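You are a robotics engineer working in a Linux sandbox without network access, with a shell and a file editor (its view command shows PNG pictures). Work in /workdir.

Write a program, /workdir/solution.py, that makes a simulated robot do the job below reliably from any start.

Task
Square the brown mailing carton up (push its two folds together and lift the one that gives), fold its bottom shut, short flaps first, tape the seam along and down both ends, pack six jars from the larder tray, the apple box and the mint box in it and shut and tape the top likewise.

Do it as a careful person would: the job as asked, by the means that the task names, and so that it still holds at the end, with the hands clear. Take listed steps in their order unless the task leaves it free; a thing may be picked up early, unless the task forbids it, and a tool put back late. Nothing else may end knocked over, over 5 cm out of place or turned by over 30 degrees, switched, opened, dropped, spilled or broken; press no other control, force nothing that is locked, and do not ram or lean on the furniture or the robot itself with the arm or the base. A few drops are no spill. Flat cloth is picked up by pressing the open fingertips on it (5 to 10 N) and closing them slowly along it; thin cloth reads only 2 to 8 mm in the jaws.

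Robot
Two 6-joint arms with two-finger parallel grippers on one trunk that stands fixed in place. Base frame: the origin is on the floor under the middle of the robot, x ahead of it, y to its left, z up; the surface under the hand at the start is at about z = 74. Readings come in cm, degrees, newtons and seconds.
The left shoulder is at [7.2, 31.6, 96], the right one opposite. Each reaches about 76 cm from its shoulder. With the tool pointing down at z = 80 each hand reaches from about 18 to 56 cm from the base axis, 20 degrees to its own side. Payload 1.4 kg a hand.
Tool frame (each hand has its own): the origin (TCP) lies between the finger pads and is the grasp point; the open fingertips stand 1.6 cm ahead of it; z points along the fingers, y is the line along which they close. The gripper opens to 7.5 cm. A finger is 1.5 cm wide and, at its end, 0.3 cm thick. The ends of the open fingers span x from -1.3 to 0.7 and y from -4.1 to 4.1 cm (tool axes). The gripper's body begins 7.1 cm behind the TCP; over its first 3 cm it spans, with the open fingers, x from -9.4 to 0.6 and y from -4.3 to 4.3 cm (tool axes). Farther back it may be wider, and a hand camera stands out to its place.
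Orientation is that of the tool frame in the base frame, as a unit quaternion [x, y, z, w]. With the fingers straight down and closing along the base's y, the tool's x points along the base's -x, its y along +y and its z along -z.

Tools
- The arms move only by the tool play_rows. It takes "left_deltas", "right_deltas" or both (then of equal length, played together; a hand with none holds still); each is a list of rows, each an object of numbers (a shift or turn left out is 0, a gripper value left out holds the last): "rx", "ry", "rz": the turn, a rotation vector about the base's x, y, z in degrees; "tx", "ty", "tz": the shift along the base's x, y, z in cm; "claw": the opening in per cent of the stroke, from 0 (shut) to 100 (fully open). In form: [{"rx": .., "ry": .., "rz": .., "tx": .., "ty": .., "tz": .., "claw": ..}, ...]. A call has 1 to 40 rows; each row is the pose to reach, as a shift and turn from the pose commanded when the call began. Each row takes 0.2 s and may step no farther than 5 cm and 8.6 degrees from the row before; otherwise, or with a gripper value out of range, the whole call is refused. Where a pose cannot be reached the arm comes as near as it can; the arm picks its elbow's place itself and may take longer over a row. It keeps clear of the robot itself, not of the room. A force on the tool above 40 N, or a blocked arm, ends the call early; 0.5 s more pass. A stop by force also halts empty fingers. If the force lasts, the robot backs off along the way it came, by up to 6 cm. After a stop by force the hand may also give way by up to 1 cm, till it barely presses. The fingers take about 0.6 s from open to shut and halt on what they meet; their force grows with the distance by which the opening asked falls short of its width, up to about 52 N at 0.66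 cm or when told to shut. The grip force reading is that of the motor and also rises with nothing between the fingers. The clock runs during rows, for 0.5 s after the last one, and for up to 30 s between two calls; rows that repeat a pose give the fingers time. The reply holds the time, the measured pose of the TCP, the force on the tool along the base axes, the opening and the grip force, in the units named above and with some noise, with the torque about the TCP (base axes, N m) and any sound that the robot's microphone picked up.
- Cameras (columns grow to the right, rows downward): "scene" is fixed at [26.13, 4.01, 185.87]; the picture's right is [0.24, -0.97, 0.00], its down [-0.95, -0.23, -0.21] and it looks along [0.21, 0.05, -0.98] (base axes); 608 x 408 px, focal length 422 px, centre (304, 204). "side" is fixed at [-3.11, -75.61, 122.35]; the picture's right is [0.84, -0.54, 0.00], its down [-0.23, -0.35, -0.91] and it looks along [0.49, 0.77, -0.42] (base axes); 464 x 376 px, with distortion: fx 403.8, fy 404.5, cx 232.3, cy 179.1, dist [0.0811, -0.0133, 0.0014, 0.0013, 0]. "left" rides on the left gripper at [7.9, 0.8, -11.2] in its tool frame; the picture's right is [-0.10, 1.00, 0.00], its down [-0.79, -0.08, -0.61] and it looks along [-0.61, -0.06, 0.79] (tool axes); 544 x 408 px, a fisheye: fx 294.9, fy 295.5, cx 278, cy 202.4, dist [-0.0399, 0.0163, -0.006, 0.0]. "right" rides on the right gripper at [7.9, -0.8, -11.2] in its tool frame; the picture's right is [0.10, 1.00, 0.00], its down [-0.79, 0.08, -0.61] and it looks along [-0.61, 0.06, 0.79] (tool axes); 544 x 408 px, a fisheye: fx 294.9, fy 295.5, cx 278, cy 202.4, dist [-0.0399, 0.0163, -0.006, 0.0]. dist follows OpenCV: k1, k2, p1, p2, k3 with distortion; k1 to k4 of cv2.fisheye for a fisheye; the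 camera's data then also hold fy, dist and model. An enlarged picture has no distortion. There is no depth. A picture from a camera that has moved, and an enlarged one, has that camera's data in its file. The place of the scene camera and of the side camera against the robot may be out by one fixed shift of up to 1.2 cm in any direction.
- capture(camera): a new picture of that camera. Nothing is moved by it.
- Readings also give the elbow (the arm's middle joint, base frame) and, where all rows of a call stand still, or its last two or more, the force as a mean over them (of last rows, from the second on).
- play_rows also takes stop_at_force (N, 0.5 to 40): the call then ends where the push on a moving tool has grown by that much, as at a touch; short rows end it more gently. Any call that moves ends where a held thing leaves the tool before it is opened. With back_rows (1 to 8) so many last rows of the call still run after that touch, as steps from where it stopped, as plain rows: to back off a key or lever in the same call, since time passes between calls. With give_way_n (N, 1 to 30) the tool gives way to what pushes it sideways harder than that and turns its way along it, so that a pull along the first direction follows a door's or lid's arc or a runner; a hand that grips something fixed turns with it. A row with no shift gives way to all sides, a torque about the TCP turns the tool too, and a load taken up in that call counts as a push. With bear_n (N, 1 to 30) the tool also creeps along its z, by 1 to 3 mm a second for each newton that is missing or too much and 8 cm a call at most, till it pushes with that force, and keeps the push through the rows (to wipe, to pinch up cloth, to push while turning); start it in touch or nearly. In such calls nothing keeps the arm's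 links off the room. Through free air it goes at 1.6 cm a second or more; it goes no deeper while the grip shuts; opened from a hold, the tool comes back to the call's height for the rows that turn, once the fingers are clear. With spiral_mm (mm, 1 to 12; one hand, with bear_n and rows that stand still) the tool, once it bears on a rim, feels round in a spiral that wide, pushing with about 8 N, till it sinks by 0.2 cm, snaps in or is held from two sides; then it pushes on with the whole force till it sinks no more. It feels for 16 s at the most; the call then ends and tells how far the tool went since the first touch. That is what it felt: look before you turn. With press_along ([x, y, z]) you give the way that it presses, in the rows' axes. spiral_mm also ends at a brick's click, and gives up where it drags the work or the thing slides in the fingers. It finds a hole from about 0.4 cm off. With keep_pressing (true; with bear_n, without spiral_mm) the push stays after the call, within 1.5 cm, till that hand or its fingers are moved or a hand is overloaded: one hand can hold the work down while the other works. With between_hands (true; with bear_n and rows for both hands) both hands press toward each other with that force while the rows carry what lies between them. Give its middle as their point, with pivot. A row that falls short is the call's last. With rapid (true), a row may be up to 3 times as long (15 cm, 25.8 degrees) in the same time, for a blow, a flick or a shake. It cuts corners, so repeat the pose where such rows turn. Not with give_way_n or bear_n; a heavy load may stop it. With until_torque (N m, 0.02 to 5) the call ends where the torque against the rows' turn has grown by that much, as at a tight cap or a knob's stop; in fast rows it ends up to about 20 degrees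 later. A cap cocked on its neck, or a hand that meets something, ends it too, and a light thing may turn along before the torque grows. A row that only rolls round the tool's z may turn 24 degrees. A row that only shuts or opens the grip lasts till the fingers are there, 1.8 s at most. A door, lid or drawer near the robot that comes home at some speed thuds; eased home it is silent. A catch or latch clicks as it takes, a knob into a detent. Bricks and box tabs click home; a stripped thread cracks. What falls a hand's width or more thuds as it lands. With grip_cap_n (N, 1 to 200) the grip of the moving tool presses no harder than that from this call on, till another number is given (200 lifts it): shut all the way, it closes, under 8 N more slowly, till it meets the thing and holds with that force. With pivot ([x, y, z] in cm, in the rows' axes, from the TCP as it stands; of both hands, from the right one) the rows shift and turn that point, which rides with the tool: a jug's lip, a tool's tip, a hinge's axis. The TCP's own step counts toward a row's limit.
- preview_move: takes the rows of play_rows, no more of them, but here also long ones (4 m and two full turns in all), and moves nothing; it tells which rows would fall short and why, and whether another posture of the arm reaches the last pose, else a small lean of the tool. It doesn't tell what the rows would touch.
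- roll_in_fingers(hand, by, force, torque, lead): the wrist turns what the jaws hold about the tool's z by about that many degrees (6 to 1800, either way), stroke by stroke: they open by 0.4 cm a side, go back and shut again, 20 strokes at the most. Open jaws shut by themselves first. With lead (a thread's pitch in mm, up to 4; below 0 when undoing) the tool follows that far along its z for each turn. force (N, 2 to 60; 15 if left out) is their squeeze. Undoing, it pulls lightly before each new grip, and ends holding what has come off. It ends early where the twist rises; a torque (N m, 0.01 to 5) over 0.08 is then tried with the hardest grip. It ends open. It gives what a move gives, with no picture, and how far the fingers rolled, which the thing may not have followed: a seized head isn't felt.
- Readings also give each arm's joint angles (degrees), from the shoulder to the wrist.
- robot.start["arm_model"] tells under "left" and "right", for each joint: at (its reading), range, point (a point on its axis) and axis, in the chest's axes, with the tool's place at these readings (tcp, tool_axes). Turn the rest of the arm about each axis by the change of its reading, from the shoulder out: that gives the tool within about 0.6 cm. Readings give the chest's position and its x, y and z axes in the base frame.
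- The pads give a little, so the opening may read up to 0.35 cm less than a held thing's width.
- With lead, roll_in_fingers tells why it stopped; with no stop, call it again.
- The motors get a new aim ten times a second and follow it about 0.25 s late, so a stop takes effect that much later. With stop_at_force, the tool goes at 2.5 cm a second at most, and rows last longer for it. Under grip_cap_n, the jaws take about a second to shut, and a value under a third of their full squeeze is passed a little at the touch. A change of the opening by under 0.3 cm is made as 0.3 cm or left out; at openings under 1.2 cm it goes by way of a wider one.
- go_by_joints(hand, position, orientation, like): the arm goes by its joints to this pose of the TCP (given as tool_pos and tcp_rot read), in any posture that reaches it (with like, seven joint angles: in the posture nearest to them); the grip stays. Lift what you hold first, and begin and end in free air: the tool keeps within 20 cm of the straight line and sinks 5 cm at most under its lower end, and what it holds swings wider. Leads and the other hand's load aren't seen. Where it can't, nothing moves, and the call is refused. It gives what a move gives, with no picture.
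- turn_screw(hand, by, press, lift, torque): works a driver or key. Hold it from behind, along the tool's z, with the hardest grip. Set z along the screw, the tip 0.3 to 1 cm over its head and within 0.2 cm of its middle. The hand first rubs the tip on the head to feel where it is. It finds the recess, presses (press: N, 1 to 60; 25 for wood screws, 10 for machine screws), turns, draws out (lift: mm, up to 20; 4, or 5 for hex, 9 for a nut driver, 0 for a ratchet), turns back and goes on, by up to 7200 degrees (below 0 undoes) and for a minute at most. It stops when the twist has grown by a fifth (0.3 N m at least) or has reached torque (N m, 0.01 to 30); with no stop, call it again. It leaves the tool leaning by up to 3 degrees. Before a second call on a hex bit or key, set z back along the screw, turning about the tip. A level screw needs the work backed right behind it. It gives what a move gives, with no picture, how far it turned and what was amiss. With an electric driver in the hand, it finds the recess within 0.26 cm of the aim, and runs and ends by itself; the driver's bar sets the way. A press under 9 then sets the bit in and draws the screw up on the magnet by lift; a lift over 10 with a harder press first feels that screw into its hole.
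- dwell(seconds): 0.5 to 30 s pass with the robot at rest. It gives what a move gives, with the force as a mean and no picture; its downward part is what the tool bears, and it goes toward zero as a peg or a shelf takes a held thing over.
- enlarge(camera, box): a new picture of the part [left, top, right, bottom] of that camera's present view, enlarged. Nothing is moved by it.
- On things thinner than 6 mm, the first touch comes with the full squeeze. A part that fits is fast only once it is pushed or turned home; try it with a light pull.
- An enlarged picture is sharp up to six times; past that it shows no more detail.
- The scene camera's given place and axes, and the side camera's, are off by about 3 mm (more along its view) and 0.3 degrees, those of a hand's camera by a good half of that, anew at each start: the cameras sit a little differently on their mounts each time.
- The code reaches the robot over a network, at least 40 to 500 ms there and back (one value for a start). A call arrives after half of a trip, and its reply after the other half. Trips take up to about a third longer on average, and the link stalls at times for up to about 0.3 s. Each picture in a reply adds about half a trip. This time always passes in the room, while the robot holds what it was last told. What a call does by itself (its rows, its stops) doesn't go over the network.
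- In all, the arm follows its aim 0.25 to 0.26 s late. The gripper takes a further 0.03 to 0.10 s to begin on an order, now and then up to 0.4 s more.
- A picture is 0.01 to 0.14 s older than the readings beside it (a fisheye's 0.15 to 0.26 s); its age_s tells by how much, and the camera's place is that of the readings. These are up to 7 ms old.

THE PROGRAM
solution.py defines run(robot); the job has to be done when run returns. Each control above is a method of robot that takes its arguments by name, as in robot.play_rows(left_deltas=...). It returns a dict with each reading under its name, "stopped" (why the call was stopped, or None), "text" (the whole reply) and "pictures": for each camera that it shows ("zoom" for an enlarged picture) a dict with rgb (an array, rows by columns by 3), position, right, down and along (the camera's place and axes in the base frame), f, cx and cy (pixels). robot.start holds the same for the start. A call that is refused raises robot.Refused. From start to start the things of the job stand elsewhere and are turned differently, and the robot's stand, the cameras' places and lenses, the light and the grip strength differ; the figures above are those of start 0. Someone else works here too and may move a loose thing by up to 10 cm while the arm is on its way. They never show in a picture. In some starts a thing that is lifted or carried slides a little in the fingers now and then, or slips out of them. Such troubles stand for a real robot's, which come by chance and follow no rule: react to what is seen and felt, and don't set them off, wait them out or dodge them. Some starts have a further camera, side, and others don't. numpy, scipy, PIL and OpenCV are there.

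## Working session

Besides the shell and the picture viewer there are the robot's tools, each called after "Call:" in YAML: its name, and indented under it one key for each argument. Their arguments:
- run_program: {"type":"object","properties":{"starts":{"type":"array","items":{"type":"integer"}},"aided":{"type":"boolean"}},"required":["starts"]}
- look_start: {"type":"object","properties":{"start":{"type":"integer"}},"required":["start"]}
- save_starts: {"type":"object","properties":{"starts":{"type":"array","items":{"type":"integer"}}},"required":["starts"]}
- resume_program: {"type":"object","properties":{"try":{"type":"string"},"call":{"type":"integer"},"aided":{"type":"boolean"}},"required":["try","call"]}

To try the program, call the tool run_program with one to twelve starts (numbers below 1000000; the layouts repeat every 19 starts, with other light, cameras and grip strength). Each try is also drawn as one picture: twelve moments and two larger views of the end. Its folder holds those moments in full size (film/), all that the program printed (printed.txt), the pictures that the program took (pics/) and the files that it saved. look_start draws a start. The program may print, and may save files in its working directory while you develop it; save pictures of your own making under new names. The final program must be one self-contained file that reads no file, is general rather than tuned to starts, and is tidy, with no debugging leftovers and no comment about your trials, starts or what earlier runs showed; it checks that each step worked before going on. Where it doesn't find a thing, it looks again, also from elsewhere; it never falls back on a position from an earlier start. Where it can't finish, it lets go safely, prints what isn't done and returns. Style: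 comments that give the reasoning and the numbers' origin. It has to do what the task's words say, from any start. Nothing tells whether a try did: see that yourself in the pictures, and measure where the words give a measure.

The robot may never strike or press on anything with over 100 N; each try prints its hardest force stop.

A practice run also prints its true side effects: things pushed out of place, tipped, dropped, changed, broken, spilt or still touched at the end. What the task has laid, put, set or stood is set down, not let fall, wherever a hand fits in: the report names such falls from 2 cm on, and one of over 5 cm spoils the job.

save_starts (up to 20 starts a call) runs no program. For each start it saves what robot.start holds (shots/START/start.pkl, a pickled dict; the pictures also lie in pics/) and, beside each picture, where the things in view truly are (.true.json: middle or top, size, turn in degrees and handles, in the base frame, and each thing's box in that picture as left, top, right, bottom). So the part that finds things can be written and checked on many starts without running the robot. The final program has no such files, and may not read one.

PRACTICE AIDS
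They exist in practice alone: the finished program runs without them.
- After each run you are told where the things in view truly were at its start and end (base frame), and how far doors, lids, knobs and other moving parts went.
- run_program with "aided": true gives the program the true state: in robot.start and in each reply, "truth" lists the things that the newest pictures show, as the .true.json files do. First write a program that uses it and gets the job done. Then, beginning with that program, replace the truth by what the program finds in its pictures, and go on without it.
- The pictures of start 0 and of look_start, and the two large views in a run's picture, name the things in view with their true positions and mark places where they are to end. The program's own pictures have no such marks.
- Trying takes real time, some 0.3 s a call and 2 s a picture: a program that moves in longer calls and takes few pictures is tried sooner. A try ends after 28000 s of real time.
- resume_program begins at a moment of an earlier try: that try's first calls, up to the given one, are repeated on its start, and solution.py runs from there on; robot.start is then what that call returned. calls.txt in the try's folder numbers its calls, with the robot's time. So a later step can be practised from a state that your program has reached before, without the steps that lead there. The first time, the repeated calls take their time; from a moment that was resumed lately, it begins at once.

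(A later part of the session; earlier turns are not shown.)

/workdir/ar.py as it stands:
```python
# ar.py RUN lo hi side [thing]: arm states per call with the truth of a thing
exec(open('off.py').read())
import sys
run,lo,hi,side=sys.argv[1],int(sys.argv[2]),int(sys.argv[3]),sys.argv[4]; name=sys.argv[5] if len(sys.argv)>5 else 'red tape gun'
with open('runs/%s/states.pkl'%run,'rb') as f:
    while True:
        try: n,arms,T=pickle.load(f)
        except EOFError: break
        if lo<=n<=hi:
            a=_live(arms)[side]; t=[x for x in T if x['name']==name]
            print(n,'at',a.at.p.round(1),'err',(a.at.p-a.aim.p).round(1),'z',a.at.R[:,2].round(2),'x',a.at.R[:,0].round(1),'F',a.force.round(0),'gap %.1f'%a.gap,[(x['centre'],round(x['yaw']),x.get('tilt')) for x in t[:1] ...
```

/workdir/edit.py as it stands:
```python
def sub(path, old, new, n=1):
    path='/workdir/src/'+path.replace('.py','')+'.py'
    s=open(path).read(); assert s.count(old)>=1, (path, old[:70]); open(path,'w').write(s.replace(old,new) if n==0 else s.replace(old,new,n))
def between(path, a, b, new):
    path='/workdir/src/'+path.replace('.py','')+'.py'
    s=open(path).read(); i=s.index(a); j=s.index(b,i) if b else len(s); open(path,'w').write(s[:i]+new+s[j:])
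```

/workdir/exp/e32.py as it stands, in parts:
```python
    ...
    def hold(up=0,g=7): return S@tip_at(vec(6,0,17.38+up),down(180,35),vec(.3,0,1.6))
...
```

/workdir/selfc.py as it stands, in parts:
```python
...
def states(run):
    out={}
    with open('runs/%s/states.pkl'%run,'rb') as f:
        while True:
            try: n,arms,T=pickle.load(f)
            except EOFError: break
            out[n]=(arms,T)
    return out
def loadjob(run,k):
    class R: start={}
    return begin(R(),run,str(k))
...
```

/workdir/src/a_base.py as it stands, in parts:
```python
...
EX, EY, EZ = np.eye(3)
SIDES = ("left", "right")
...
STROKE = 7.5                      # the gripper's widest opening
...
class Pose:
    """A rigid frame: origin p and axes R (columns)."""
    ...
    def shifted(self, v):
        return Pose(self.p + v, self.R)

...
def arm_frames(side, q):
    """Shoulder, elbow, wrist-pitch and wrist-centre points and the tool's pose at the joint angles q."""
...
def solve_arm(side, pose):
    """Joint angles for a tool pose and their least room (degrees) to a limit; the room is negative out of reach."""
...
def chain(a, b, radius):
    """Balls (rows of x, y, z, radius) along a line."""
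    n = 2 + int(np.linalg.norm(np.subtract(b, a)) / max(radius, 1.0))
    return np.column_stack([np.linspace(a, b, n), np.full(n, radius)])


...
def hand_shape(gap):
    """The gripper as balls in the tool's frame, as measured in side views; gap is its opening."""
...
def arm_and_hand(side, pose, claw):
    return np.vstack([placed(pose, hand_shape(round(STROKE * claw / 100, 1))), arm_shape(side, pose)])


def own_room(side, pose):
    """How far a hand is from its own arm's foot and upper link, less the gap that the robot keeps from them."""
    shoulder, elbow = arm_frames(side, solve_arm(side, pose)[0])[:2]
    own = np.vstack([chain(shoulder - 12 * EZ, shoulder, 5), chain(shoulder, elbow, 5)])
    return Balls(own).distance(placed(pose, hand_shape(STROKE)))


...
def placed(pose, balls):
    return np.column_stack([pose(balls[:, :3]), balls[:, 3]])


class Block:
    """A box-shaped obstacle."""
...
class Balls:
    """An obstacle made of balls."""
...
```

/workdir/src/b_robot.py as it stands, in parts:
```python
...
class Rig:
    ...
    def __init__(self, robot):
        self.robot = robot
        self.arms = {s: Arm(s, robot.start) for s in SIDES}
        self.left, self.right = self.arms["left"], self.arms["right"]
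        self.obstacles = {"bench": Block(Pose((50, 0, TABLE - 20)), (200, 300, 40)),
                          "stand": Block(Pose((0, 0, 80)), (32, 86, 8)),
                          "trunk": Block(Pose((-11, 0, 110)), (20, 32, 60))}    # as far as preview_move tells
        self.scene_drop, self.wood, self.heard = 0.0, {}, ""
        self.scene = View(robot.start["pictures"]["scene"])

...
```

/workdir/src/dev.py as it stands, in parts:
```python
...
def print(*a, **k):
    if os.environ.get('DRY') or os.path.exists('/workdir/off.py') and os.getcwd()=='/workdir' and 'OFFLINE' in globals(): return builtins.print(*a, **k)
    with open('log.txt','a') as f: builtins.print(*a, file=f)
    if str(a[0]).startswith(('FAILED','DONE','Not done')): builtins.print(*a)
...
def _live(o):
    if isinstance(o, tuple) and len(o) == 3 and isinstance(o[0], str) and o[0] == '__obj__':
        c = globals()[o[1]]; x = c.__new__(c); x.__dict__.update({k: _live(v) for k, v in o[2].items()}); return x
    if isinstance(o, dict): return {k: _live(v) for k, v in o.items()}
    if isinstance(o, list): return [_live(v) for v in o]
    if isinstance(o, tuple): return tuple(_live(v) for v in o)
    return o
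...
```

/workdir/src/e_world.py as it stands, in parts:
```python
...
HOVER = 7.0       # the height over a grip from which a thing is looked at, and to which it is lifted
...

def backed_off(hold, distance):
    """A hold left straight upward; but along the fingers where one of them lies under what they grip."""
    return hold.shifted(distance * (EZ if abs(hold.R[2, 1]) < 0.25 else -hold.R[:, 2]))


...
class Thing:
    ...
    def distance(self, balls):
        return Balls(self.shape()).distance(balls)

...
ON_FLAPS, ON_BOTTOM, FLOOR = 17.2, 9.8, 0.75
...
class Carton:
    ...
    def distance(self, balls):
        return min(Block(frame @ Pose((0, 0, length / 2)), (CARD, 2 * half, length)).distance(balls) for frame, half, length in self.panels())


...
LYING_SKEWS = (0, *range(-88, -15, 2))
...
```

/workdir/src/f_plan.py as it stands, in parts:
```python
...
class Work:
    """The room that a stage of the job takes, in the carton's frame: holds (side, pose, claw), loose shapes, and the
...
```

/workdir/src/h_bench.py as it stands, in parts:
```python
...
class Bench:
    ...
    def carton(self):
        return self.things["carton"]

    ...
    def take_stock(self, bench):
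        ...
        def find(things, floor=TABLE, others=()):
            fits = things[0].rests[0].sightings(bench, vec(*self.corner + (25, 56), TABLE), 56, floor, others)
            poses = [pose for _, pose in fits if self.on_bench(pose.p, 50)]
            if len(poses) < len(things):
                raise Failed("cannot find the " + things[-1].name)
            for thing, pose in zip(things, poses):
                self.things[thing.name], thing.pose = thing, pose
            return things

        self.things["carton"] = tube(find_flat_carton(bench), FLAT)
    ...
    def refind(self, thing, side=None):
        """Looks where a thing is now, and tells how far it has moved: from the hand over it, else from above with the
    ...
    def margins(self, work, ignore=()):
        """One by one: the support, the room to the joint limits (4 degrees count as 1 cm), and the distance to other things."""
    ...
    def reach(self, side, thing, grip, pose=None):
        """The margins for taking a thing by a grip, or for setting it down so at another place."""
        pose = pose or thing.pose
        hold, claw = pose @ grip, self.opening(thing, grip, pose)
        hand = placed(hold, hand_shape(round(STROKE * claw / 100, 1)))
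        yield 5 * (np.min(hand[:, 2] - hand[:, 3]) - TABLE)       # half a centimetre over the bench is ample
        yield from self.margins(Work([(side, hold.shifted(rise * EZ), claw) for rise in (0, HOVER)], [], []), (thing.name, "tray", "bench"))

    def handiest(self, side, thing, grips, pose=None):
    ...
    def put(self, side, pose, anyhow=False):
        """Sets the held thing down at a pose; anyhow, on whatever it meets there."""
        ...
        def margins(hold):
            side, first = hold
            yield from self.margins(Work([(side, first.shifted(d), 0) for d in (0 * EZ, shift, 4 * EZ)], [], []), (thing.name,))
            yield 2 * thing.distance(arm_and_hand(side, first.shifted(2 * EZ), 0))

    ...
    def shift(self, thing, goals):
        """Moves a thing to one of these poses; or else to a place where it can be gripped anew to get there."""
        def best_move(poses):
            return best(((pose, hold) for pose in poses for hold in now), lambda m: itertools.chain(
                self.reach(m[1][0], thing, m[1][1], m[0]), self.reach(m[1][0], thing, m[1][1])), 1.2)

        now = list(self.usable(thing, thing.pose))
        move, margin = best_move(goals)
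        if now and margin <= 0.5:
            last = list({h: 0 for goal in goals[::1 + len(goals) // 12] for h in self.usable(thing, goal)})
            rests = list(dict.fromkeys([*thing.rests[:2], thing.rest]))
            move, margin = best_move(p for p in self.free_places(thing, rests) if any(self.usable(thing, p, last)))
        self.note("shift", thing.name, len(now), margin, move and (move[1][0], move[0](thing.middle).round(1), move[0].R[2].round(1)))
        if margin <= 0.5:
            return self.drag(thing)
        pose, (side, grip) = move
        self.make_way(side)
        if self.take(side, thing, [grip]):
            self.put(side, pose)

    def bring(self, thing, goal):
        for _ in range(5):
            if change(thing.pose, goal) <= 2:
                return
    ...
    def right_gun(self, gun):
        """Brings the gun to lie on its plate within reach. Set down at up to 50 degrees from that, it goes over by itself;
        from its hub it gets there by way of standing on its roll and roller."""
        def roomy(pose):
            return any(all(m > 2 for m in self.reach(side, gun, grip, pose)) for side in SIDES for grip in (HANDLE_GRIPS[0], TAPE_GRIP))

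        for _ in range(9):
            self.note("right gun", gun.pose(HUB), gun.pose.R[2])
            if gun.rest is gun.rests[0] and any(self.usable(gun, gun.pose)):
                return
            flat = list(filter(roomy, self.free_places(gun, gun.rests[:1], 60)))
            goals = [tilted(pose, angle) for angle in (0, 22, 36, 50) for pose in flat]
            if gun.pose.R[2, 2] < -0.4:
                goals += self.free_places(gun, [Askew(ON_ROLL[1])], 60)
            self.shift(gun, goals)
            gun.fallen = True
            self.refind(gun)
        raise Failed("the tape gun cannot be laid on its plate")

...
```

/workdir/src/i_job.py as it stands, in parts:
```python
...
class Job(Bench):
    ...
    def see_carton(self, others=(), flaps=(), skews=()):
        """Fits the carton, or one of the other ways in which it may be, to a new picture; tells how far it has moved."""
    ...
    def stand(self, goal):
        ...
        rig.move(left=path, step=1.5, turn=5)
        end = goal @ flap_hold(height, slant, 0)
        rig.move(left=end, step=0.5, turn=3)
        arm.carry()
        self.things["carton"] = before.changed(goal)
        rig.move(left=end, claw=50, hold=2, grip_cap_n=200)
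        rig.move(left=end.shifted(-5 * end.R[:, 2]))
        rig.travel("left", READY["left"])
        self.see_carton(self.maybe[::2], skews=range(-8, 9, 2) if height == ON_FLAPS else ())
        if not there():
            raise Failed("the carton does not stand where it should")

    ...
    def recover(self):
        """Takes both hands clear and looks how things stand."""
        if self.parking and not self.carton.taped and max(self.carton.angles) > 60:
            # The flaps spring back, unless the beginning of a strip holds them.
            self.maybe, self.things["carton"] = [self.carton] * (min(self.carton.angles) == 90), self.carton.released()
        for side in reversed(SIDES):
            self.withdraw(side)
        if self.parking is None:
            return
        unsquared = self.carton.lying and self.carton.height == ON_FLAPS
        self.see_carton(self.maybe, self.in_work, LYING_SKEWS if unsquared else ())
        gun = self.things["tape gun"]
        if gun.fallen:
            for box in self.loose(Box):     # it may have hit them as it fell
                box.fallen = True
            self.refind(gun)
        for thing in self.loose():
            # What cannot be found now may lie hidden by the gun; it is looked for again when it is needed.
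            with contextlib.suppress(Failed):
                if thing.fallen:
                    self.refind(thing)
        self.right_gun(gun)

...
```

View /workdir/runs/088_start223/film.png

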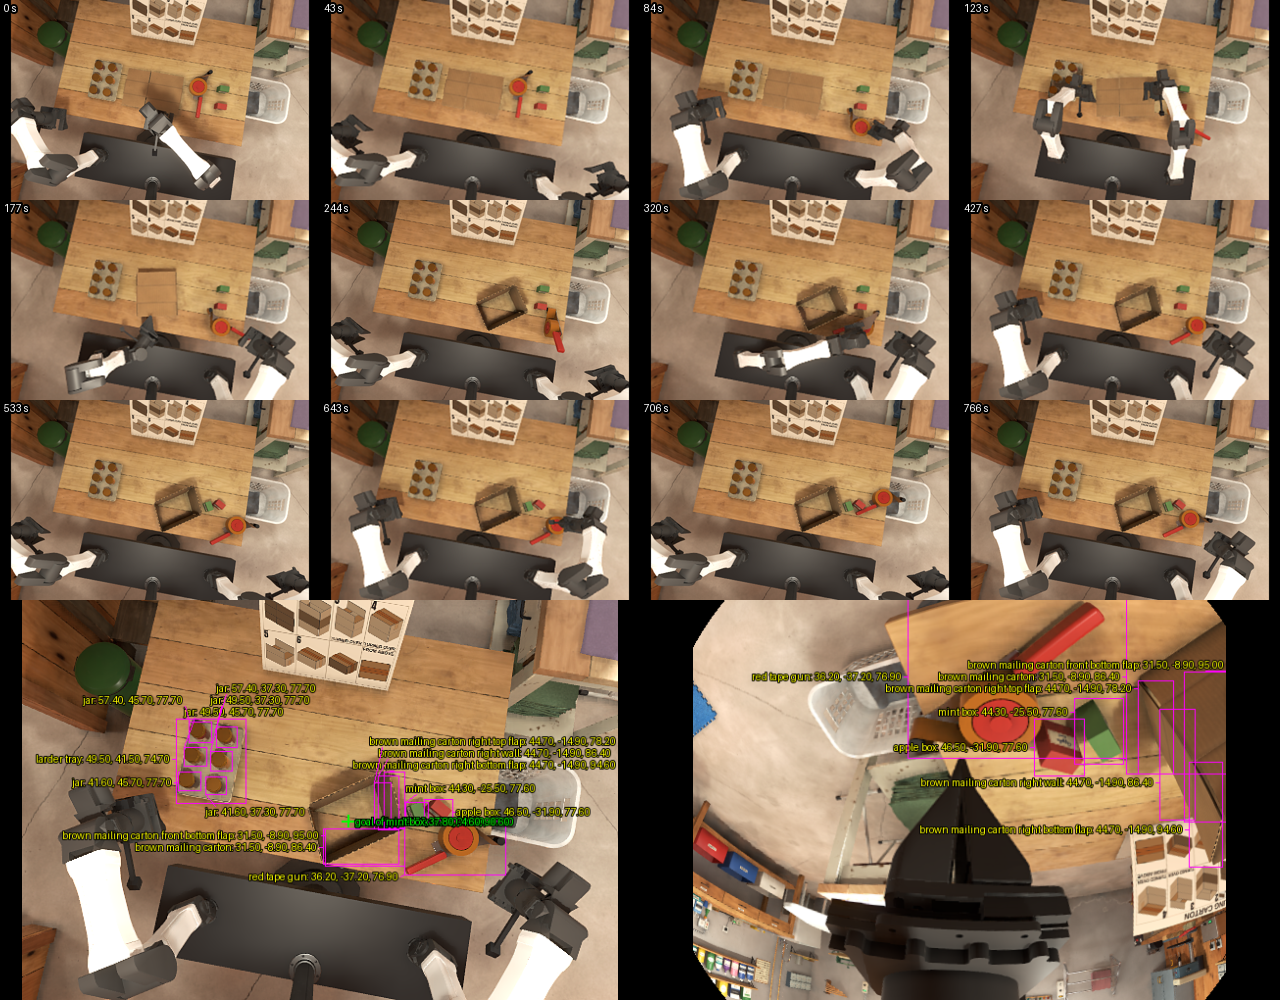

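```bash
cd /workdir && python3 ar.py 088_start223 184 214 right 2>&1 | cut -c1-170; grep -n "def own_room" -A14 src/a_base.py; grep -n "def arm_and_hand" -A8 src/a_base.py; grep -n "def eased" -A22 src/a_base.py; grep -n "def glide" -A22 src/a_base.py; grep -n "^\(190\|199\|210\) " runs/088_start223/calls.txt
```

```text
184 at [ 34.4 -37.7  86.1] err [-0.  -0.2  0.2] z [-0.02  0.56 -0.83] x [-0.   0.8  0.6] F [0. 0. 1.] gap 7.5 [([33.9, -32.5, 82.7], -91, 90)]
185 at [ 34.3 -37.5  82.5] err [-0.1 -0.1  0.1] z [-0.03  0.56 -0.83] x [-0.   0.8  0.6] F [-1. -0.  1.] gap 7.5 [([33.9, -32.5, 82.7], -91, 90)]
186 at [ 34.2 -37.4  82.4] err [-0.3  0.  -0. ] z [-0.03  0.56 -0.83] x [-0.   0.8  0.6] F [ 1. -1. -0.] gap 5.4 [([33.9, -32.4, 82.7], -87, 90)]
187 at [ 34.5 -37.4  89.4] err [ 0.  0. -0.] z [-0.02  0.57 -0.82] x [-0.   0.8  0.6] F [ 1. -1. -5.] gap 5.4 [([34.1, -32.4, 89.7], -87, 90)]
188 at [ 34.3 -43.   86.4] err [0.2 0.  0.2] z [ 0.93  0.21 -0.3 ] x [-0.3  0.9 -0.2] F [-1.  0. -4.] gap 5.4 [([34.7, -38.1, 85.1], -60, 22)]
189 at [ 34.2 -43.1  80.2] err [ 0.1 -0.1  0.2] z [ 0.93  0.21 -0.3 ] x [-0.3  0.9 -0.2] F [-0.  0. -3.] gap 5.4 [([34.7, -38.0, 78.9], -60, 22)]
190 at [ 34.2 -43.2  79.4] err [ 0.  -0.2  0.5] z [ 0.93  0.2  -0.32] x [-0.3  0.9 -0.2] F [ 0.  1. -3.] gap 5.4 [([34.7, -38.3, 78.1], -61, 23)]
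191 at [ 34.2 -43.2  79.4] err [ 0.  -0.2  0.5] z [ 0.93  0.2  -0.32] x [-0.3  0.9 -0.2] F [ 1. -0. -4.] gap 5.4 [([34.7, -38.3, 78.1], -61, 23)]
192 at [ 34.2 -43.2  79.4] err [ 0.  -0.2  0.5] z [ 0.93  0.2  -0.32] x [-0.3  0.9 -0.2] F [ 1. -0. -4.] gap 5.4 [([34.7, -38.3, 78.1], -61, 23)]
193 at [ 34.2 -43.1  79.5] err [ 0.  -0.1  0.6] z [ 0.93  0.2  -0.32] x [-0.3  0.9 -0.2] F [-1.  0. -2.] gap 7.2 [([34.5, -38.5, 77.8], -61, 18)]
194 at [ 34.2 -43.1  79.5] err [ 0.  -0.1  0.6] z [ 0.93  0.2  -0.32] x [-0.3  0.9 -0.2] F [-1.  1. -2.] gap 7.2 [([34.5, -38.5, 77.8], -61, 18)]
195 at [ 34.2 -43.1  79.5] err [ 0.  -0.1  0.6] z [ 0.93  0.2  -0.32] x [-0.3  0.9 -0.2] F [-1.  1. -3.] gap 7.2 [([34.5, -38.5, 77.8], -61, 18)]
196 at [ 34.2 -43.1  79.5] err [ 2.8  0.5 -0.3] z [ 0.93  0.2  -0.32] x [-0.3  0.9 -0.2] F [-0.  0. -3.] gap 7.2 [([34.5, -38.5, 77.8], -61, 18)]
197 at [ 31.7 -43.8  80. ] err [ 0.3 -0.2  0.2] z [ 0.93  0.21 -0.3 ] x [-0.3  0.9 -0.2] F [10.  4. -3.] gap 7.2 [([33.5, -39.1, 77.9], -70, 20)]
198 at [ 31.6 -44.   79.8] err [ 4.   0.5 -1.2] z [ 0.93  0.2  -0.31] x [-0.3  0.9 -0.2] F [12.  5. -6.] gap 7.2 [([33.4, -39.1, 77.8], -70, 19)]
199 at [ 31.6 -44.   79.8] err [ 4.   0.5 -1.2] z [ 0.93  0.2  -0.31] x [-0.3  0.9 -0.2] F [12.  6. -6.] gap 7.2 [([33.4, -39.2, 77.8], -70, 18)]
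200 at [ 31.6 -44.   79.8] err [-0.  0. -0.] z [ 0.93  0.2  -0.31] x [-0.3  0.9 -0.2] F [12.  6. -6.] gap 7.2 [([33.4, -39.2, 77.8], -70, 18)]
201 at [ 31.6 -44.3  82.2] err [ 0.  -0.3 -0.1] z [ 0.93  0.18 -0.31] x [-0.3  0.9 -0.3] F [ 6.  1. -6.] gap 7.2 [([33.9, -38.8, 78.5], -65, 33)]
202 at [ 27.1 -41.3 100.8] err [0.1 0.7 0.8] z [ 0.24 -0.04 -0.97] x [-0.9  0.4 -0.2] F [-1. -1. -0.] gap 7.2 [([32.7, -41.0, 76.9], -68, 0)]
203 at [ 27.1 -41.3 100.8] err [0.1 0.7 0.8] z [ 0.24 -0.04 -0.97] x [-0.9  0.4 -0.2] F [-1. -1. -1.] gap 7.2 [([32.7, -41.0, 76.9], -68, 0)]
204 at [ 27.1 -41.3 100.9] err [0.1 0.7 0.9] z [ 0.24 -0.04 -0.97] x [-0.9  0.4 -0.2] F [-1.  0.  0.] gap 7.2 [([32.7, -41.0, 76.9], -68, 0)]
205 at [ 27.1 -41.3 100.9] err [0.1 0.7 0.9] z [ 0.24 -0.04 -0.97] x [-0.9  0.4 -0.2] F [ 0. -0. -0.] gap 7.2 [([32.7, -41.0, 76.9], -68, 0)]
206 at [ 27.1 -41.3 100.9] err [0.1 0.7 0.9] z [ 0.24 -0.04 -0.97] x [-0.9  0.4 -0.2] F [ 0. -0. -0.] gap 7.2 [([32.7, -41.0, 76.9], -68, 0)]
207 at [ 32.2 -32.1  84.5] err [-0.1  1.2  0.6] z [-0.25 -0.33 -0.91] x [ 0.5 -0.8  0.2] F [-1. -0.  1.] gap 5.2 [([32.7, -41.0, 76.9], -68, 0)]
208 at [ 31.4 -33.   81.4] err [-0.   1.4  0.7] z [-0.25 -0.33 -0.91] x [ 0.5 -0.8  0.2] F [-0.  0.  2.] gap 5.2 [([32.7, -41.0, 76.9], -68, 0)]
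209 at [ 30.  -34.4  78.7] err [-0.6  0.9  1.4] z [-0.27 -0.37 -0.89] x [ 0.5 -0.8  0.2] F [-0.  3.  8.] gap 5.2 [([33.0, -40.8, 77.3], -57, 6)]
210 at [ 28.4 -35.8  79.9] err [-2.1 -0.4  2.6] z [-0.32 -0.42 -0.85] x [ 0.5 -0.8  0.2] F [-1. -1.  5.] gap 1.1 [([33.0, -41.8, 76.9], -53, 0)]
211 at [ 28.6 -35.6  79.7] err [ 0.2  0.2 -0.3] z [-0.32 -0.41 -0.86] x [ 0.5 -0.8  0.2] F [0. 0. 3.] gap 2.3 [([33.0, -41.8, 76.9], -53, 0)]
212 at [ 28.8 -35.4  81.7] err [ 0.4  0.4 -0.7] z [-0.31 -0.39 -0.86] x [ 0.5 -0.8  0.2] F [ 1. -0. -1.] gap 2.2 [([33.0, -41.8, 76.9], -53, 0)]
213 at [ 26.8 -42.   99.9] err [-0.2  0.  -0.1] z [ 0.25 -0.09 -0.96] x [-0.9  0.3 -0.3] F [ 0.  0. -0.] gap 2.2 [([33.0, -41.8, 76.9], -53, 0)]
214 at [ 26.8 -42.   99.9] err [-0.2  0.  -0.1] z [ 0.25 -0.09 -0.96] x [-0.9  0.3 -0.3] F [ 0.  1. -2.] gap 2.2 [([33.0, -41.8, 76.9], -53, 0)]
240:def own_room(side, pose):
241-    """How far a hand is from its own arm's foot and upper link, less the gap that the robot keeps from them."""
242-    shoulder, elbow = arm_frames(side, solve_arm(side, pose)[0])[:2]
243-    own = np.vstack([chain(shoulder - 12 * EZ, shoulder, 5), chain(shoulder, elbow, 5)])
244-    return Balls(own).distance(placed(pose, hand_shape(STROKE)))
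245-
246-
247-def lattice(low, high, pitch=2.0):
248-    """Points that fill a box, as balls of no size."""
249-    axes = [np.linspace(a, b, 1 + math.ceil((b - a) / pitch)) for a, b in zip(low, high)]
250-    return np.array(list(itertools.product(*axes, [0.0])))
251-
252-
253-def placed(pose, balls):
254-    return np.column_stack([pose(balls[:, :3]), balls[:, 3]])
236:def arm_and_hand(side, pose, claw):
237-    return np.vstack([placed(pose, hand_shape(round(STROKE * claw / 100, 1))), arm_shape(side, pose)])
238-
239-
240-def own_room(side, pose):
241-    """How far a hand is from its own arm's foot and upper link, less the gap that the robot keeps from them."""
242-    shoulder, elbow = arm_frames(side, solve_arm(side, pose)[0])[:2]
243-    own = np.vstack([chain(shoulder - 12 * EZ, shoulder, 5), chain(shoulder, elbow, 5)])
244-    return Balls(own).distance(placed(pose, hand_shape(STROKE)))
190:def eased(side, pose, about=None, room=6):
191-    """The pose, with the fingers tipped away from the shoulder as far as it takes to reach it."""
192-    across = level(90 + heading(pose.p - vec(6, 30 * hand_sign(side), 0)))
193-    poses = [pose.turned(across, -lean, about) for lean in range(0, 61, 4)]
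194-    return max(poses, key=lambda p: min(solve_arm(side, p)[1], room))
195-
196-
197-# -------------------------------------------------------------------- shapes
198-
199-def chain(a, b, radius):
200-    """Balls (rows of x, y, z, radius) along a line."""
201-    n = 2 + int(np.linalg.norm(np.subtract(b, a)) / max(radius, 1.0))
202-    return np.column_stack([np.linspace(a, b, n), np.full(n, radius)])
203-
204-
205-def ring(middle, radius, n, size):
206-    return np.array([[*(middle + radius * level(360 * k / n)), size] for k in range(n)])
207-
208-
209-@functools.lru_cache(64)
210-def hand_shape(gap):
211-    """The gripper as balls in the tool's frame, as measured in side views; gap is its opening."""
212-    parts = [chain((-4.4, 0, -10), (-4.4, 0, -15), 2.9), chain((-4.4, 0, -17), (-4.4, 0, -17), 4.2),
182:def glide(side, a, b):
183-    """Poses along the straight line between two postures; unlike a straight line of the tool it meets no joint limit."""
184-    qa, qb = solve_arm(side, a)[0], solve_arm(side, b)[0]
185-    distance, angle = a.gap(b)
186-    n = math.ceil(max(np.abs(qb - qa).max() / 7.5, distance / 3.8, angle / 7.5, 0.1))
187-    return [arm_frames(side, qa + k / n * (qb - qa))[-1] for k in range(1, n)] + [b]
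188-
189-
190-def eased(side, pose, about=None, room=6):
191-    """The pose, with the fingers tipped away from the shoulder as far as it takes to reach it."""
192-    across = level(90 + heading(pose.p - vec(6, 30 * hand_sign(side), 0)))
193-    poses = [pose.turned(across, -lean, about) for lean in range(0, 61, 4)]
194-    return max(poses, key=lambda p: min(solve_arm(side, p)[1], room))
195-
196-
197-# -------------------------------------------------------------------- shapes
198-
199-def chain(a, b, radius):
200-    """Balls (rows of x, y, z, radius) along a line."""
201-    n = 2 + int(np.linalg.norm(np.subtract(b, a)) / max(radius, 1.0))
202-    return np.column_stack([np.linspace(a, b, n), np.full(n, radius)])
203-
204-
190:190 386.9 s play_rows
199:199 394.6 s play_rows
210:210 418.9 s play_rows
```

```bash
cd /workdir && cat > t1.py <<'EOF'
exec(open('/workdir/selfc.py').read().split("if __name__")[0])
job=loadjob('084_start223',4); S=states('088_start223')
for n in (188,189,190,196,197,198,201):
    a=_live(S[n][0])['right']
    for tag,p in (('at',a.at),('aim',a.aim),('read',a.read)):
        B=arm_and_hand('right',p,100); st=job.things['stand']; d=[st.distance(b[None]) for b in B]; k=int(np.argmin(d))
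        print(n,tag,'stand %.1f'%d[k],B[k].round(1),'own %.1f'%own_room('right',p),a.q.round(0))
EOF
OMP_NUM_THREADS=1 python3 t1.py; grep -n "^corner" -A3 runs/084_start223/log.txt | cut -c1-200 | tail -3; grep -h "margins" runs/084*/log.txt
```

```text
188 at stand 3.6 [ 20.  -38.   87.4   1.6] own 7.7 [-52.  21. 156. -47.  31.  42.]
188 aim stand 3.4 [ 19.8 -38.   87.2   1.6] own 7.6 [-52.  21. 156. -47.  31.  42.]
188 read stand 3.8 [ 20.6 -36.3  86.9   1.6] own 7.6 [-52.  21. 156. -47.  31.  42.]
189 at stand 2.3 [ 19.9 -38.1  81.2   1.6] own 7.9 [-52.  42. 154. -66.  30.  42.]
189 aim stand 2.2 [ 19.8 -38.   81.    1.6] own 7.8 [-52.  42. 154. -66.  30.  42.]
189 read stand 2.9 [ 20.5 -36.4  80.7   1.6] own 7.8 [-52.  42. 154. -66.  30.  42.]
190 at stand 2.3 [ 19.9 -38.1  80.6   1.6] own 8.0 [-52.  44. 154. -65.  32.  41.]
190 aim stand 2.2 [ 19.8 -38.   79.9   1.6] own 7.9 [-52.  44. 154. -65.  32.  41.]
190 read stand 2.9 [ 17.5 -44.7  89.9   3.5] own 8.0 [-52.  44. 154. -65.  32.  41.]
196 at stand 2.3 [ 19.9 -38.   80.8   1.6] own 7.9 [-52.  44. 154. -66.  32.  41.]
196 aim stand -0.6 [ 17.  -38.7  80.8   1.6] own 5.8 [-52.  44. 154. -66.  32.  41.]
196 read stand 2.8 [ 17.5 -44.6  90.    3.5] own 7.9 [-52.  44. 154. -66.  32.  41.]
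197 at stand -0.3 [ 17.3 -38.8  81.    1.6] own 6.1 [-58.  41. 155. -58.  26.  34.]
197 aim stand -0.6 [ 17.  -38.7  80.8   1.6] own 5.8 [-58.  41. 155. -58.  26.  34.]
197 read stand 0.3 [ 17.9 -37.   80.6   1.6] own 5.8 [-58.  41. 155. -58.  26.  34.]
198 at stand -0.3 [ 17.3 -38.8  80.9   1.6] own 6.1 [-58.  41. 155. -58.  26.  34.]
198 aim stand -3.5 [ 13.3 -39.5  82.1   1.6] own 3.4 [-58.  41. 155. -58.  26.  34.]
198 read stand 0.4 [ 18.  -37.   80.6   1.6] own 5.9 [-58.  41. 155. -58.  26.  34.]
201 at stand -0.3 [ 17.3 -39.1  83.1   1.6] own 6.1 [-58.  32. 157. -51.  28.  32.]
201 aim stand -0.3 [ 17.3 -38.8  83.5   1.6] own 6.0 [-58.  32. 157. -51.  28.  32.]
201 read stand 0.4 [ 18.  -37.3  82.7   1.6] own 5.7 [-58.  32. 157. -51.  28.  32.]
3-CHECKPOINT 0 call 37 time 48.2
4-===== 1 find room to work in call 37 t 48
5-[37] 48s margins 2.19 2.06 2.49 4.35 2.59
[41] 50s margins 1.87 1.77 2.62 3.39 2.47
[37] 67s margins 2.37 2.25 2.09 4.35 2.65
[37] 46s margins 2.34 1.74 2.05 4.35 2.06
[37] 56s margins 2.11 2.09 2.24 4.35 2.16
[37] 48s margins 2.17 2.15 2.11 4.35 2.45
[37] 48s margins 2.19 2.06 2.49 4.35 2.59
[41] 52s margins 2.35 1.74 2.12 4.35 2.03
[37] 52s margins 2.45 2.15 2.78 4.35 2.37
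[41] 52s margins 2.45 2.09 2.83 4.35 2.29
[37] 50s margins 2.19 2.17 2.74 4.35 2.29
[37] 51s margins 2.24 2.01 2.03 4.35 2.07
[41] 47s margins 2.45 2.15 2.74 3.72 2.17
```

```bash
cd /workdir && cat > t1.py <<'EOF'
exec(open('/workdir/selfc.py').read().split("if __name__")[0])
for run in sorted(glob.glob('runs/084*')+glob.glob('runs/077*')):
    S=states(run[5:]); o=[]
    for s in SIDES:
        Q=np.array([S[n][0][s][2]['q'] for n in sorted(S)]); k=Q[:,2].argmax(); o.append('%s n%d %s'%(s[0],k,Q[k].round(0)))
    print(run[5:],*o)
EOF
OMP_NUM_THREADS=1 python3 t1.py; grep -h "robot's body" runs/0[6-8]*/log.txt | grep -v STOPPED | wc -l;  grep -l "robot's body" runs/0[6-8]*/log.txt
```

```text
077_start208 l n93 [ 89.   2. 148. -30. 150. -44.] r n48 [-39.  22. 137.  24.  66. -90.]
077_start209 l n92 [ 77.   1. 163. -53. 135. -66.] r n427 [ 44.  -2. 141. -48.  87. -11.]
077_start210 l n452 [ 38. -41. 161.   3.  86.  -4.] r n483 [ 50.  -3. 142. -50.  92. -11.]
077_start211 l n97 [ 69.   6. 163. -66. 108. -65.] r n61 [ 24.  16. 143.  -2.  94.  45.]
077_start212 l n443 [ 42. -38. 161.  -0.  90.   1.] r n190 [ 73.  -3. 143. -48. 121. -32.]
077_start213 l n428 [ 31. -38. 160.   0.  76.  -7.] r n460 [ 47.  -2. 141. -47.  94. -11.]
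077_start214 l n144 [ -1. -19. 175. -51.  29. -97.] r n21 [ -6. -19. 123.  58.  68. -61.]
077_start215 l n416 [ 25. -32. 158.   2.  63. -16.] r n442 [ 32.  -8. 148. -45.  88.  -6.]
077_start216 l n93 [ 74.   2. 165. -66. 111. -71.] r n441 [ 48. -10. 147. -48.  98. -14.]
077_start217 l n97 [ 78.   7. 159. -67. 119. -69.] r n438 [ -1.  19. 144.  -4.  91.   1.]
084_start218 l n97 [ 34.   8. 164. -70.  63. -80.] r n177 [ 65.  -8. 146. -52. 113. -32.]
084_start219 l n102 [ 78.   0. 164. -56. 128. -64.] r n433 [ 48.  -2. 140. -46.  96. -14.]
084_start220 l n411 [ 39. -39. 163.  -0.  87.  -0.] r n442 [ 47.  -4. 142. -48.  89. -12.]
084_start221 l n91 [ 78.   2. 166. -62. 126. -69.] r n418 [ 28.  -3. 142. -47.  78.  -4.]
084_start222 l n91 [ 68.   7. 161. -62. 124. -66.] r n21 [ -6. -19. 123.  58.  68. -62.]
084_start223 l n91 [ 72.  -2. 165. -55. 136. -65.] r n433 [ 28.   0. 140. -47.  82.  -7.]
084_start224 l n651 [-19. -33. 168.  -4.  66. -23.] r n178 [ 71.   1. 140. -52. 118. -37.]
084_start225 l n91 [ 82.   6. 162. -58. 137. -67.] r n247 [-41.  14. 148.  14.  90.  84.]
084_start226 l n398 [ 37. -35. 160.  -6.  79.  -8.] r n550 [ 11.   4. 153. -73.  88.  12.]
084_start227 l n396 [ 34. -38. 161.  -2.  79.  -3.] r n426 [ 45.  -2. 141. -44.  93. -12.]
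084_start228 l n91 [ 83.   4. 161. -55. 141. -63.] r n440 [ 49.  -6. 145. -47. 100. -11.]
084_start229 l n96 [ 60.  19. 145. -59.  95. -77.] r n60 [  1.  23. 132.   4.  88.  25.]
42
runs/064_start43/log.txt
runs/073_start201/log.txt
runs/077_start208/log.txt
runs/077_start214/log.txt
runs/078_start0/log.txt
runs/084_start224/log.txt
runs/088_start223/log.txt
```

```bash
cd /workdir && sed -n 60,128p src/e_xfit.py; sed -n 200,350p src/e_world.py
```

```text
        t = p[:, 0] / (p[:, 0] - e[0] + 1e-9)
        hit = np.abs(p + t[:, None] * (e - p) - (0, 0, length / 2))
        rows = rows[(rows[:, 7] == k) | (np.abs(p[:, 0]) < 0.22) | (t < 0) | (hit[:, 1] > half + 0.1) | (hit[:, 2] > length / 2 + 0.1)]
    points, ways, weights = rows[:, :3], rows[:, 3:6], rows[:, 6]

    # Edges that fall together in the picture share one edge's worth.
    sight = points - eye
    sight /= np.linalg.norm(sight, axis=1, keepdims=True)
    normal = np.cross(sight, ways)
    normal /= np.linalg.norm(normal, axis=1, keepdims=True) + 1e-9
    seen = sight * np.linalg.norm(points.mean(0) - eye)
    i, j = spatial.cKDTree(seen).query_pairs(1.0, output_type="ndarray").T
    apart = seen[i] - seen[j]
    aside = (apart * normal[i]).sum(1)
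    along = np.sqrt(np.maximum((apart ** 2).sum(1) - aside ** 2, 0))
    alike = np.maximum(1 - along / 0.8, 0) * np.exp(-(aside / 0.45) ** 2) * (normal[i] * normal[j]).sum(1) ** 8
    crowd = weights + np.bincount(i, alike * weights[j], len(rows)) + np.bincount(j, alike * weights[i], len(rows))
    return points, ways, weights / np.maximum(crowd / 0.8, 1)


Fit = collections.namedtuple("Fit", "score share carton")


def fit_carton(edges, guess, reach, turn, flaps=(), skews=()):
    """The carton within reach cm and turn degrees of the guess that the edges bear out best, with the length and
    the share of its edges that are found. The named flaps may have any angle, and the walls any of the skews."""
    eye, middle = edges.view.pose.p, guess.middle

    def doubt(c):
        """In cm of edge: what it takes to believe in a change."""
        return (3 * min(np.linalg.norm(c.middle - middle) / 4, 1) + 3 * min(c.pose.gap(guess.pose)[1] / 12, 1)
                + 0.05 * abs(c.skew - guess.skew) + 0.08 * np.minimum(np.abs(np.subtract(c.angles, guess.angles)), 60).sum())

    def score(c):
        return edges.score(*carton_edges(c, eye)) - doubt(c)

    def slide(c, coarse):
        points, ways, weights = carton_edges(c, eye)

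        def moved_score(pose):
            move = pose @ Pose(-middle)
            return edges.score(move(points), ways @ move.R.T, weights, coarse=coarse) - doubt(c.changed(move @ c.pose))

        return c.changed(climb(moved_score, Pose(middle), 0.3 if coarse else 0.15)[0] @ Pose(-middle) @ c.pose)

    def bend(c):
        for flap in flaps:
            c = max((c.changed(flap=flap, angle=a) for a in [c.angles[flap], *range(-24, 109, 4)]), key=score)
        # Of a lying carton mostly the upper wall shows, so that keeps its place.
        shifts = [WIDE / 2 * (level(c.skew) - level(s))[1] * c.lying for s in skews]
        return max([c] + [c.changed(c.pose @ Pose(d * EX), s) for d, s in zip(shifts, skews)], key=score)

    span = np.arange(-reach, reach + 0.01, 0.5)
    shifts = np.stack(np.meshgrid(span, span, [0.0]), -1).reshape(-1, 3)
    trials = []
    for yaw in np.arange(-turn, turn + 0.01, 2.5):
        pose = guess.pose.turned(EZ, yaw, middle)
        scores = edges.score(*(a[::2] for a in carton_edges(guess.changed(pose), eye)), shifts, True)
        trials += [(scores[k], pose.shifted(shifts[k])) for k in np.argsort(-scores)[:8]]
    starts = [guess.pose]
    for _, pose in sorted(trials, key=lambda t: -t[0]):
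        if len(starts) < 4 and all(pose.gap(p)[0] > 1.1 or pose.gap(p)[1] > 4 for p in starts[1:]):
            starts.append(pose)
    fits = sorted((slide(slide(guess.changed(pose), True), False) for pose in starts), key=score)
    found = max((slide(bend(c), False) for c in fits[-2:]), key=score)
    points, ways, weights = carton_edges(found, eye)
    in_view = weights @ pick(edges.fine, edges.view.pixel(points))[:, 2]
    length = edges.score(points, ways, weights)
    return Fit(length, length / (in_view + 5), found)
# Seen from above, the upper wall hides the others unless they are some 15 degrees out of square.
LYING_SKEWS = (0, *range(-88, -15, 2))


def drag(side):
    """Shut fingertips on top of the flat carton; leaning, they reach further."""
    return tip_at(vec(-2, 11 * hand_sign(side), 1.0), down(0, 20, -30 * hand_sign(side)))


def left_stop(apart=0.0, rise=0.0):
    """The shut left fingers stand on the bench at the left fold, leaning out so that the wall can rise past them."""
    return tip_at(vec(-2, FLAT_LONG / 2 + apart, 0.33 + rise), rot(EX, -30) @ down(), LEFT_STOP)


def right_lift(angle, apart=0.0, rise=0.0):
    """The outer right finger's inner face on the right fold, with the short wall raised to this angle."""
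    fold = vec(-2, SWING_Y, 0.23 + rise) + rot(EX, -angle) @ vec(0, -WIDE, 0) - apart * EY
    return tip_at(fold, rot(EX, 14 + angle / 6) @ down(), RIGHT_LIFT)


def right_straddle(angle, lean=12, drop=1.45):
    """The right hand astride the upper right corner: one finger beside the short wall, the other on top of the carton."""
    a = math.radians(angle)
    corner = vec(-2, SWING_Y - WIDE * math.cos(a), 0.7 + WIDE * math.sin(a))
    point = corner + vec(0, drop / math.tan(a) - CARD / math.sin(a), -drop)
    return tip_at(point, rot(EY, -22) @ rot(EX, lean) @ down(), RIGHT_LIFT)


def tube(flat, angle):
    """The carton that lay flat there, its bottom flaps toward the robot, with its short walls raised to this angle."""
    middle = vec(FLAT_WIDE / 2, SWING_Y + LONG / 2 - WIDE / 2 * math.cos(math.radians(angle)), WIDE / 2 + CARD)
    return Carton(flat @ Pose(middle, np.column_stack([EY, -EZ, -EX])), ON_FLAPS, skew=angle - 90)


SLANTS = (42, 36, 48, 30, 54)


def flap_hold(height, slant, bend):
    """The left hand on the upper long flap. It comes in at a slant and bends the flap out, as a level wrist is out of reach."""
    hold = Pose((0.5, -HALF_WIDE, height + 5.9), tool_axes(rot(EY, slant) @ -EZ, EX))
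    return hold.turned(EX, bend, vec(0, -HALF_WIDE, height))


def raising(carton, goal, slant):
    """The left hand's way from the carton as it lies or stands to where it is to stand; the carton keeps 2 cm above the bench."""
    tall, start = carton.height + HINGE_TO_EDGE, carton.pose
    middle, hull = vec(0, 0, tall / 2), brick((-11, -7.85, 0), (11, 7.85, tall))
    turn, path = wrap(heading(goal.R[:, 0]) - heading(start.R[:, 0])), []
    for t in np.linspace(0, 1, 13):
        R = rot(EZ, t * turn) @ start.R @ rot(EX, 90 * t * carton.lying)
        pose = tip_at((1 - t) * start(middle) + t * goal(middle), R, middle)
        pose = pose.shifted((TABLE + 2 * min(1, 8 * t) - pose(hull)[:, 2].min()) * EZ)
        path.append(pose @ flap_hold(carton.height, slant, (18 - 8 * t) * carton.lying))
    return path


# Folding, in the carton's frame. The empty carton weighs 1 N and a flap resists with 3 to 4 N, so every
# push on a flap has to point mostly downward, or the carton slides or tips.
TIP_EDGE = vec(0.3, 0, 1.6)
FORK_X = {FIRST: 8.2, SECOND: 6.5}


def short_fold(flap, height, angle):
    """The nearly level backs of the shut right fingers on a short flap's edge; late in the fold, their tips on its face."""
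    R = rot(EX, -14 if flap == FAR else -8) @ down(heading(-FACING[flap]), -30)
    up_the_back = np.interp(angle, [0, 45, 65, 75], [3, 2.4, 2, 0])
    point = on_flap(flap, height, angle, np.interp(angle, [65, 75], [HINGE_TO_EDGE, 5.6]), -0.5 * EY)
    return tip_at(point, R, vec(-0.5, 0, 1.6) + up_the_back * vec(-0.69, 0, -0.72))


def spreading(height):
    """The shut right fingers between the long flaps, 1.6 cm below their edges: in the middle, and against either one."""
    return [tip_at(vec(0, y, height + 6), rot(EX, -30) @ down(0, -10)) for y in (0, 8.8, -9.5, 0)]


def bar(height, rise):
    """The right hand laid on its back: fingertips and heel, 11 cm apart, hold both short flaps down."""
    return tip_at(vec(5.8, 2.8, height - 0.22 + rise), rot(EX, -2 * max(rise - 2, 0)) @ down(180, -35), vec(-0.5, 0, 1.6))


def fork(flap, height, angle, wider=0.0):
    """The left hand astride a long flap, and its opening. The outer pad bears on the edge, where it does not slip,
    and the inner fingertip keeps it there; then the hand stands up and opens, so that both tips end on the lid."""
    out = FACING[flap]
    axis = np.cross(out, EZ)
    if flap == FIRST:
        gap = np.interp(angle, [0, 10, 20, 30, 40, 52, 62, 72, 82, 90], [3.1, 2.25, 1.65, 1.2, 0.8, 0.8, 1.7, 2.6, 3.1, 3.3])
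        roll = np.interp(angle, [52, 62, 72, 82, 90], [50, 44, 22, 8, 0])
    else:       # the hand stands up early, so that the inner tip crosses the first flap's edge 1.3 cm above it
        gap = np.interp(angle, [0, 20, 40, 52, 60, 68, 90], [3.6, 2.6, 2.0, 2.0, 3.4, 4.8, 4.8])
        roll = np.interp(angle, [52, 62, 72, 82, 90], [50, 24, 8, 3, 0])
    R = rot(axis, roll) @ down(180, 58)
    depth = np.interp(angle, [0, 40, 60, 80], [1.8, 1.6, 1.6, 1.9])
    point = on_flap(flap, height, angle, HINGE_TO_EDGE, FORK_X[flap] * EX) - depth * rot(axis, max(angle, roll)) @ EZ
    return tip_at(point, R, vec(0.5, np.sign(out @ R[:, 1]) * (gap + wider) / 2, 1.6)), gap + wider


def pin(height):
    """The shut right fingers on the first long flap, 2 cm clear of the arc of the second one's edge."""
    return tip_at(on_flap(FIRST, height, 90, 5.0, -2 * EX), down(-90, 18), TIP_EDGE)


def corner_holds(height):
    """The left fingers on the lid's near corner. The hand leans far out, so that the forearm passes beside the gun's handle;
    the fingers stay side by side, since the edge of one that lies flat on the lid digs into it."""
    return [tip_at(vec(9.3, -6.3, height + 0.25), rot(level(90 + toward), -lean) @ down(toward + roll), TIP_EDGE)
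            for lean, toward, roll in ((55, 140, 30), (60, 140, 15), (64, 130, 15))]


# The roller's way round the near corner (x, height over the lid, the gun's pitch), clear of the corner itself.
ROUND_CORNER = ((10.3, 1.5, 38), (12.2, 1.5, 44), (13.1, 0.6, 48), (13.1, -1.3, 50))


def gun_at(height, x, z, pitch, y=0.0):
    """The gun in the carton's frame, by its roller's place over the lid; at no pitch it hangs straight down."""
    R = rot(EY, pitch) @ np.column_stack([-EZ, -EX, EY])
    return tip_at(vec(x, y, height + 0.25 + z), R, ROLLER)


# Where the standing carton's end walls are pinched to lay it down: level with its weight, and 4 cm beside it.
PINCH = vec(0, 4, 10.8)
PINCH_TIPS = dict(left=vec(-0.5, 0, 1.6), right=vec(0.6, 0, 1.6))
PINCH_LYING = PINCH[1] + HALF_WIDE + CARD / 2       # its height when the carton lies
PINCH_CLEAR = 17.5                                  # and when the carton's farthest corner swings 1.5 cm over the bench
BEFORE_PINCH = Pose(-EY)                            # where it stands beforehand, seen from the spot where it is laid down


def lid_drag(side, height=ON_FLAPS, off_seam=5.5):
    """Shut fingertips on opposite ends of the two long flaps, where they have the most leverage to turn the carton."""
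    s = hand_sign(side)
    return tip_at(vec(9 * s, -off_seam * s, height + 0.25), down(-130 - 15 * s, 36))


def pinch(side, axis, apart=0.0):
    """One corner of a shut hand's tips on an end wall, so that the carton can swing round the axis frame's x."""
    R = down(160, 60) @ rot(EZ, -90) if side == "left" else down(-40, 55) @ rot(EZ, 65)
    return axis @ tip_at((HALF_LONG + CARD / 2 + apart) * hand_sign(side) * EX, R, PINCH_TIPS[side])


def beside_pinch(side, axis):
    pose = pinch(side, axis, 2)
    return pose.shifted(3 * EZ - 5 * pose.R[:, 2])


def laid_down(spot):
    """The taped carton as it lies with its pinched places over this spot, its open flaps toward the robot."""
    return Carton(spot @ Pose((0, PINCH[2] - ON_BOTTOM - HINGE_TO_EDGE, HALF_WIDE + CARD / 2), np.column_stack([EX, -EZ, EY])), ON_BOTTOM)


# Places in the carton for six jars and then the boxes: x, y, the hand's heading, its lean toward the camera, and the offset
# at which it comes down. They are the outcome of a numerical search for the widest gap, 0.9 cm, that hand and load keep
```

```bash
cd /workdir && cat > e1.py <<'EOF'
exec(open('/workdir/edit.py').read())
sub('a_base','''    """How far a hand is from its own arm's foot and upper link, less the gap that the robot keeps from them."""
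    shoulder, elbow = arm_frames(side, solve_arm(side, pose)[0])[:2]
    own = np.vstack([chain(shoulder - 12 * EZ, shoulder, 5), chain(shoulder, elbow, 5)])
    return Balls(own).distance(placed(pose, hand_shape(STROKE)))
''','''    """How far a hand is from its own arm's foot and upper link, and its wrist from the stand, less the gap that the
    robot keeps from them."""
    shoulder, elbow, pitch, centre, _ = arm_frames(side, solve_arm(side, pose)[0])
    own = np.vstack([chain(shoulder - 12 * EZ, shoulder, 5), chain(shoulder, elbow, 5)])
    return min(Balls(own).distance(placed(pose, hand_shape(STROKE))), STAND.distance(chain(pitch, centre, 6.5)))
''')
sub('b_robot','''"stand": Block(Pose((0, 0, 80)), (32, 86, 8)),''','''"stand": STAND,''')
sub('h_bench','''        yield from self.margins(Work([(side, hold.shifted(rise * EZ), claw) for rise in (0, HOVER)], [], []), (thing.name, "tray", "bench"))
''','''        holds = [hold, hold.shifted(HOVER * EZ)] + [backed_off(hold, HOVER)] * underhand(hold)
        yield from self.margins(Work([(side, pose, claw) for pose in holds], [], []), (thing.name, "tray", "bench"))
''')
sub('e_world','''def backed_off(hold, distance):
    """A hold left straight upward; but along the fingers where one of them lies under what they grip."""
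    return hold.shifted(distance * (EZ if abs(hold.R[2, 1]) < 0.25 else -hold.R[:, 2]))
''','''def underhand(hold):
    """Whether one finger lies under what they grip."""
    return bool(abs(hold.R[2, 1]) >= 0.25)


def backed_off(hold, distance):
    """A hold left straight upward, or along the fingers if it is underhand."""
    return hold.shifted(distance * (-hold.R[:, 2] if underhand(hold) else EZ))
''')
sub('h_bench','''        self.things[thing.name], thing.pose = thing, pose
        # Heights''','''        self.things[thing.name], thing.pose = thing, pose
        thing.fallen = isinstance(thing.rest, Askew)      # it may go over from there
        # Heights''')
sub('h_bench','''            self.put(side, pose)

    def bring''','''            self.put(side, pose)
        if thing.fallen:
            self.refind(thing)

    def bring''')
sub('h_bench','''            self.shift(gun, goals)
            gun.fallen = True
            self.refind(gun)
''','''            self.shift(gun, goals)
''')
sub('i_job','''        unsquared = self.carton.lying and self.carton.height == ON_FLAPS
        self.see_carton(self.maybe, self.in_work, LYING_SKEWS if unsquared else ())
''','''        stiff = self.carton.taped or self.carton.height == ON_BOTTOM
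        self.see_carton(self.maybe, self.in_work, () if stiff else LYING_SKEWS if self.carton.lying else STANDING_SKEWS)
''')
sub('i_job','skews=range(-8, 9, 2) if height == ON_FLAPS','skews=STANDING_SKEWS if height == ON_FLAPS')
sub('e_world','''LYING_SKEWS = (0, *range(-88, -15, 2))
''','''LYING_SKEWS = (0, *range(-88, -15, 2))
STANDING_SKEWS = range(-14, 15, 2)
''')
EOF
python3 e1.py; grep -n "^class Block" -A16 src/a_base.py; grep -n "^class Balls" -A12 src/a_base.py; sed -n 255,330p src/a_base.py | grep -n "^class\|^def" 
```

```text
258:class Block:
259-    """A box-shaped obstacle."""
260-
261-    def __init__(self, pose, size):
262-        self.pose, self.half = pose, np.array(size, float) / 2
263-
264-    def distance(self, balls):
265-        d = np.abs(self.pose.inv()(balls[:, :3])) - self.half
266-        return np.min(np.linalg.norm(np.maximum(d, 0), axis=1) + np.minimum(d.max(1), 0) - balls[:, 3])
267-
268-
269-class Balls:
270-    """An obstacle made of balls."""
271-
272-    def __init__(self, balls):
273-        self.balls = balls
274-
269:class Balls:
270-    """An obstacle made of balls."""
271-
272-    def __init__(self, balls):
273-        self.balls = balls
274-
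275-    def distance(self, balls):
276-        return np.min(spatial.distance.cdist(self.balls[:, :3], balls[:, :3]) - self.balls[:, 3:] - balls[:, 3])
277-
278-
279-# ------------------------------------------------------------------- cameras
280-
281-class View:
4:class Block:
15:class Balls:
27:class View:
```

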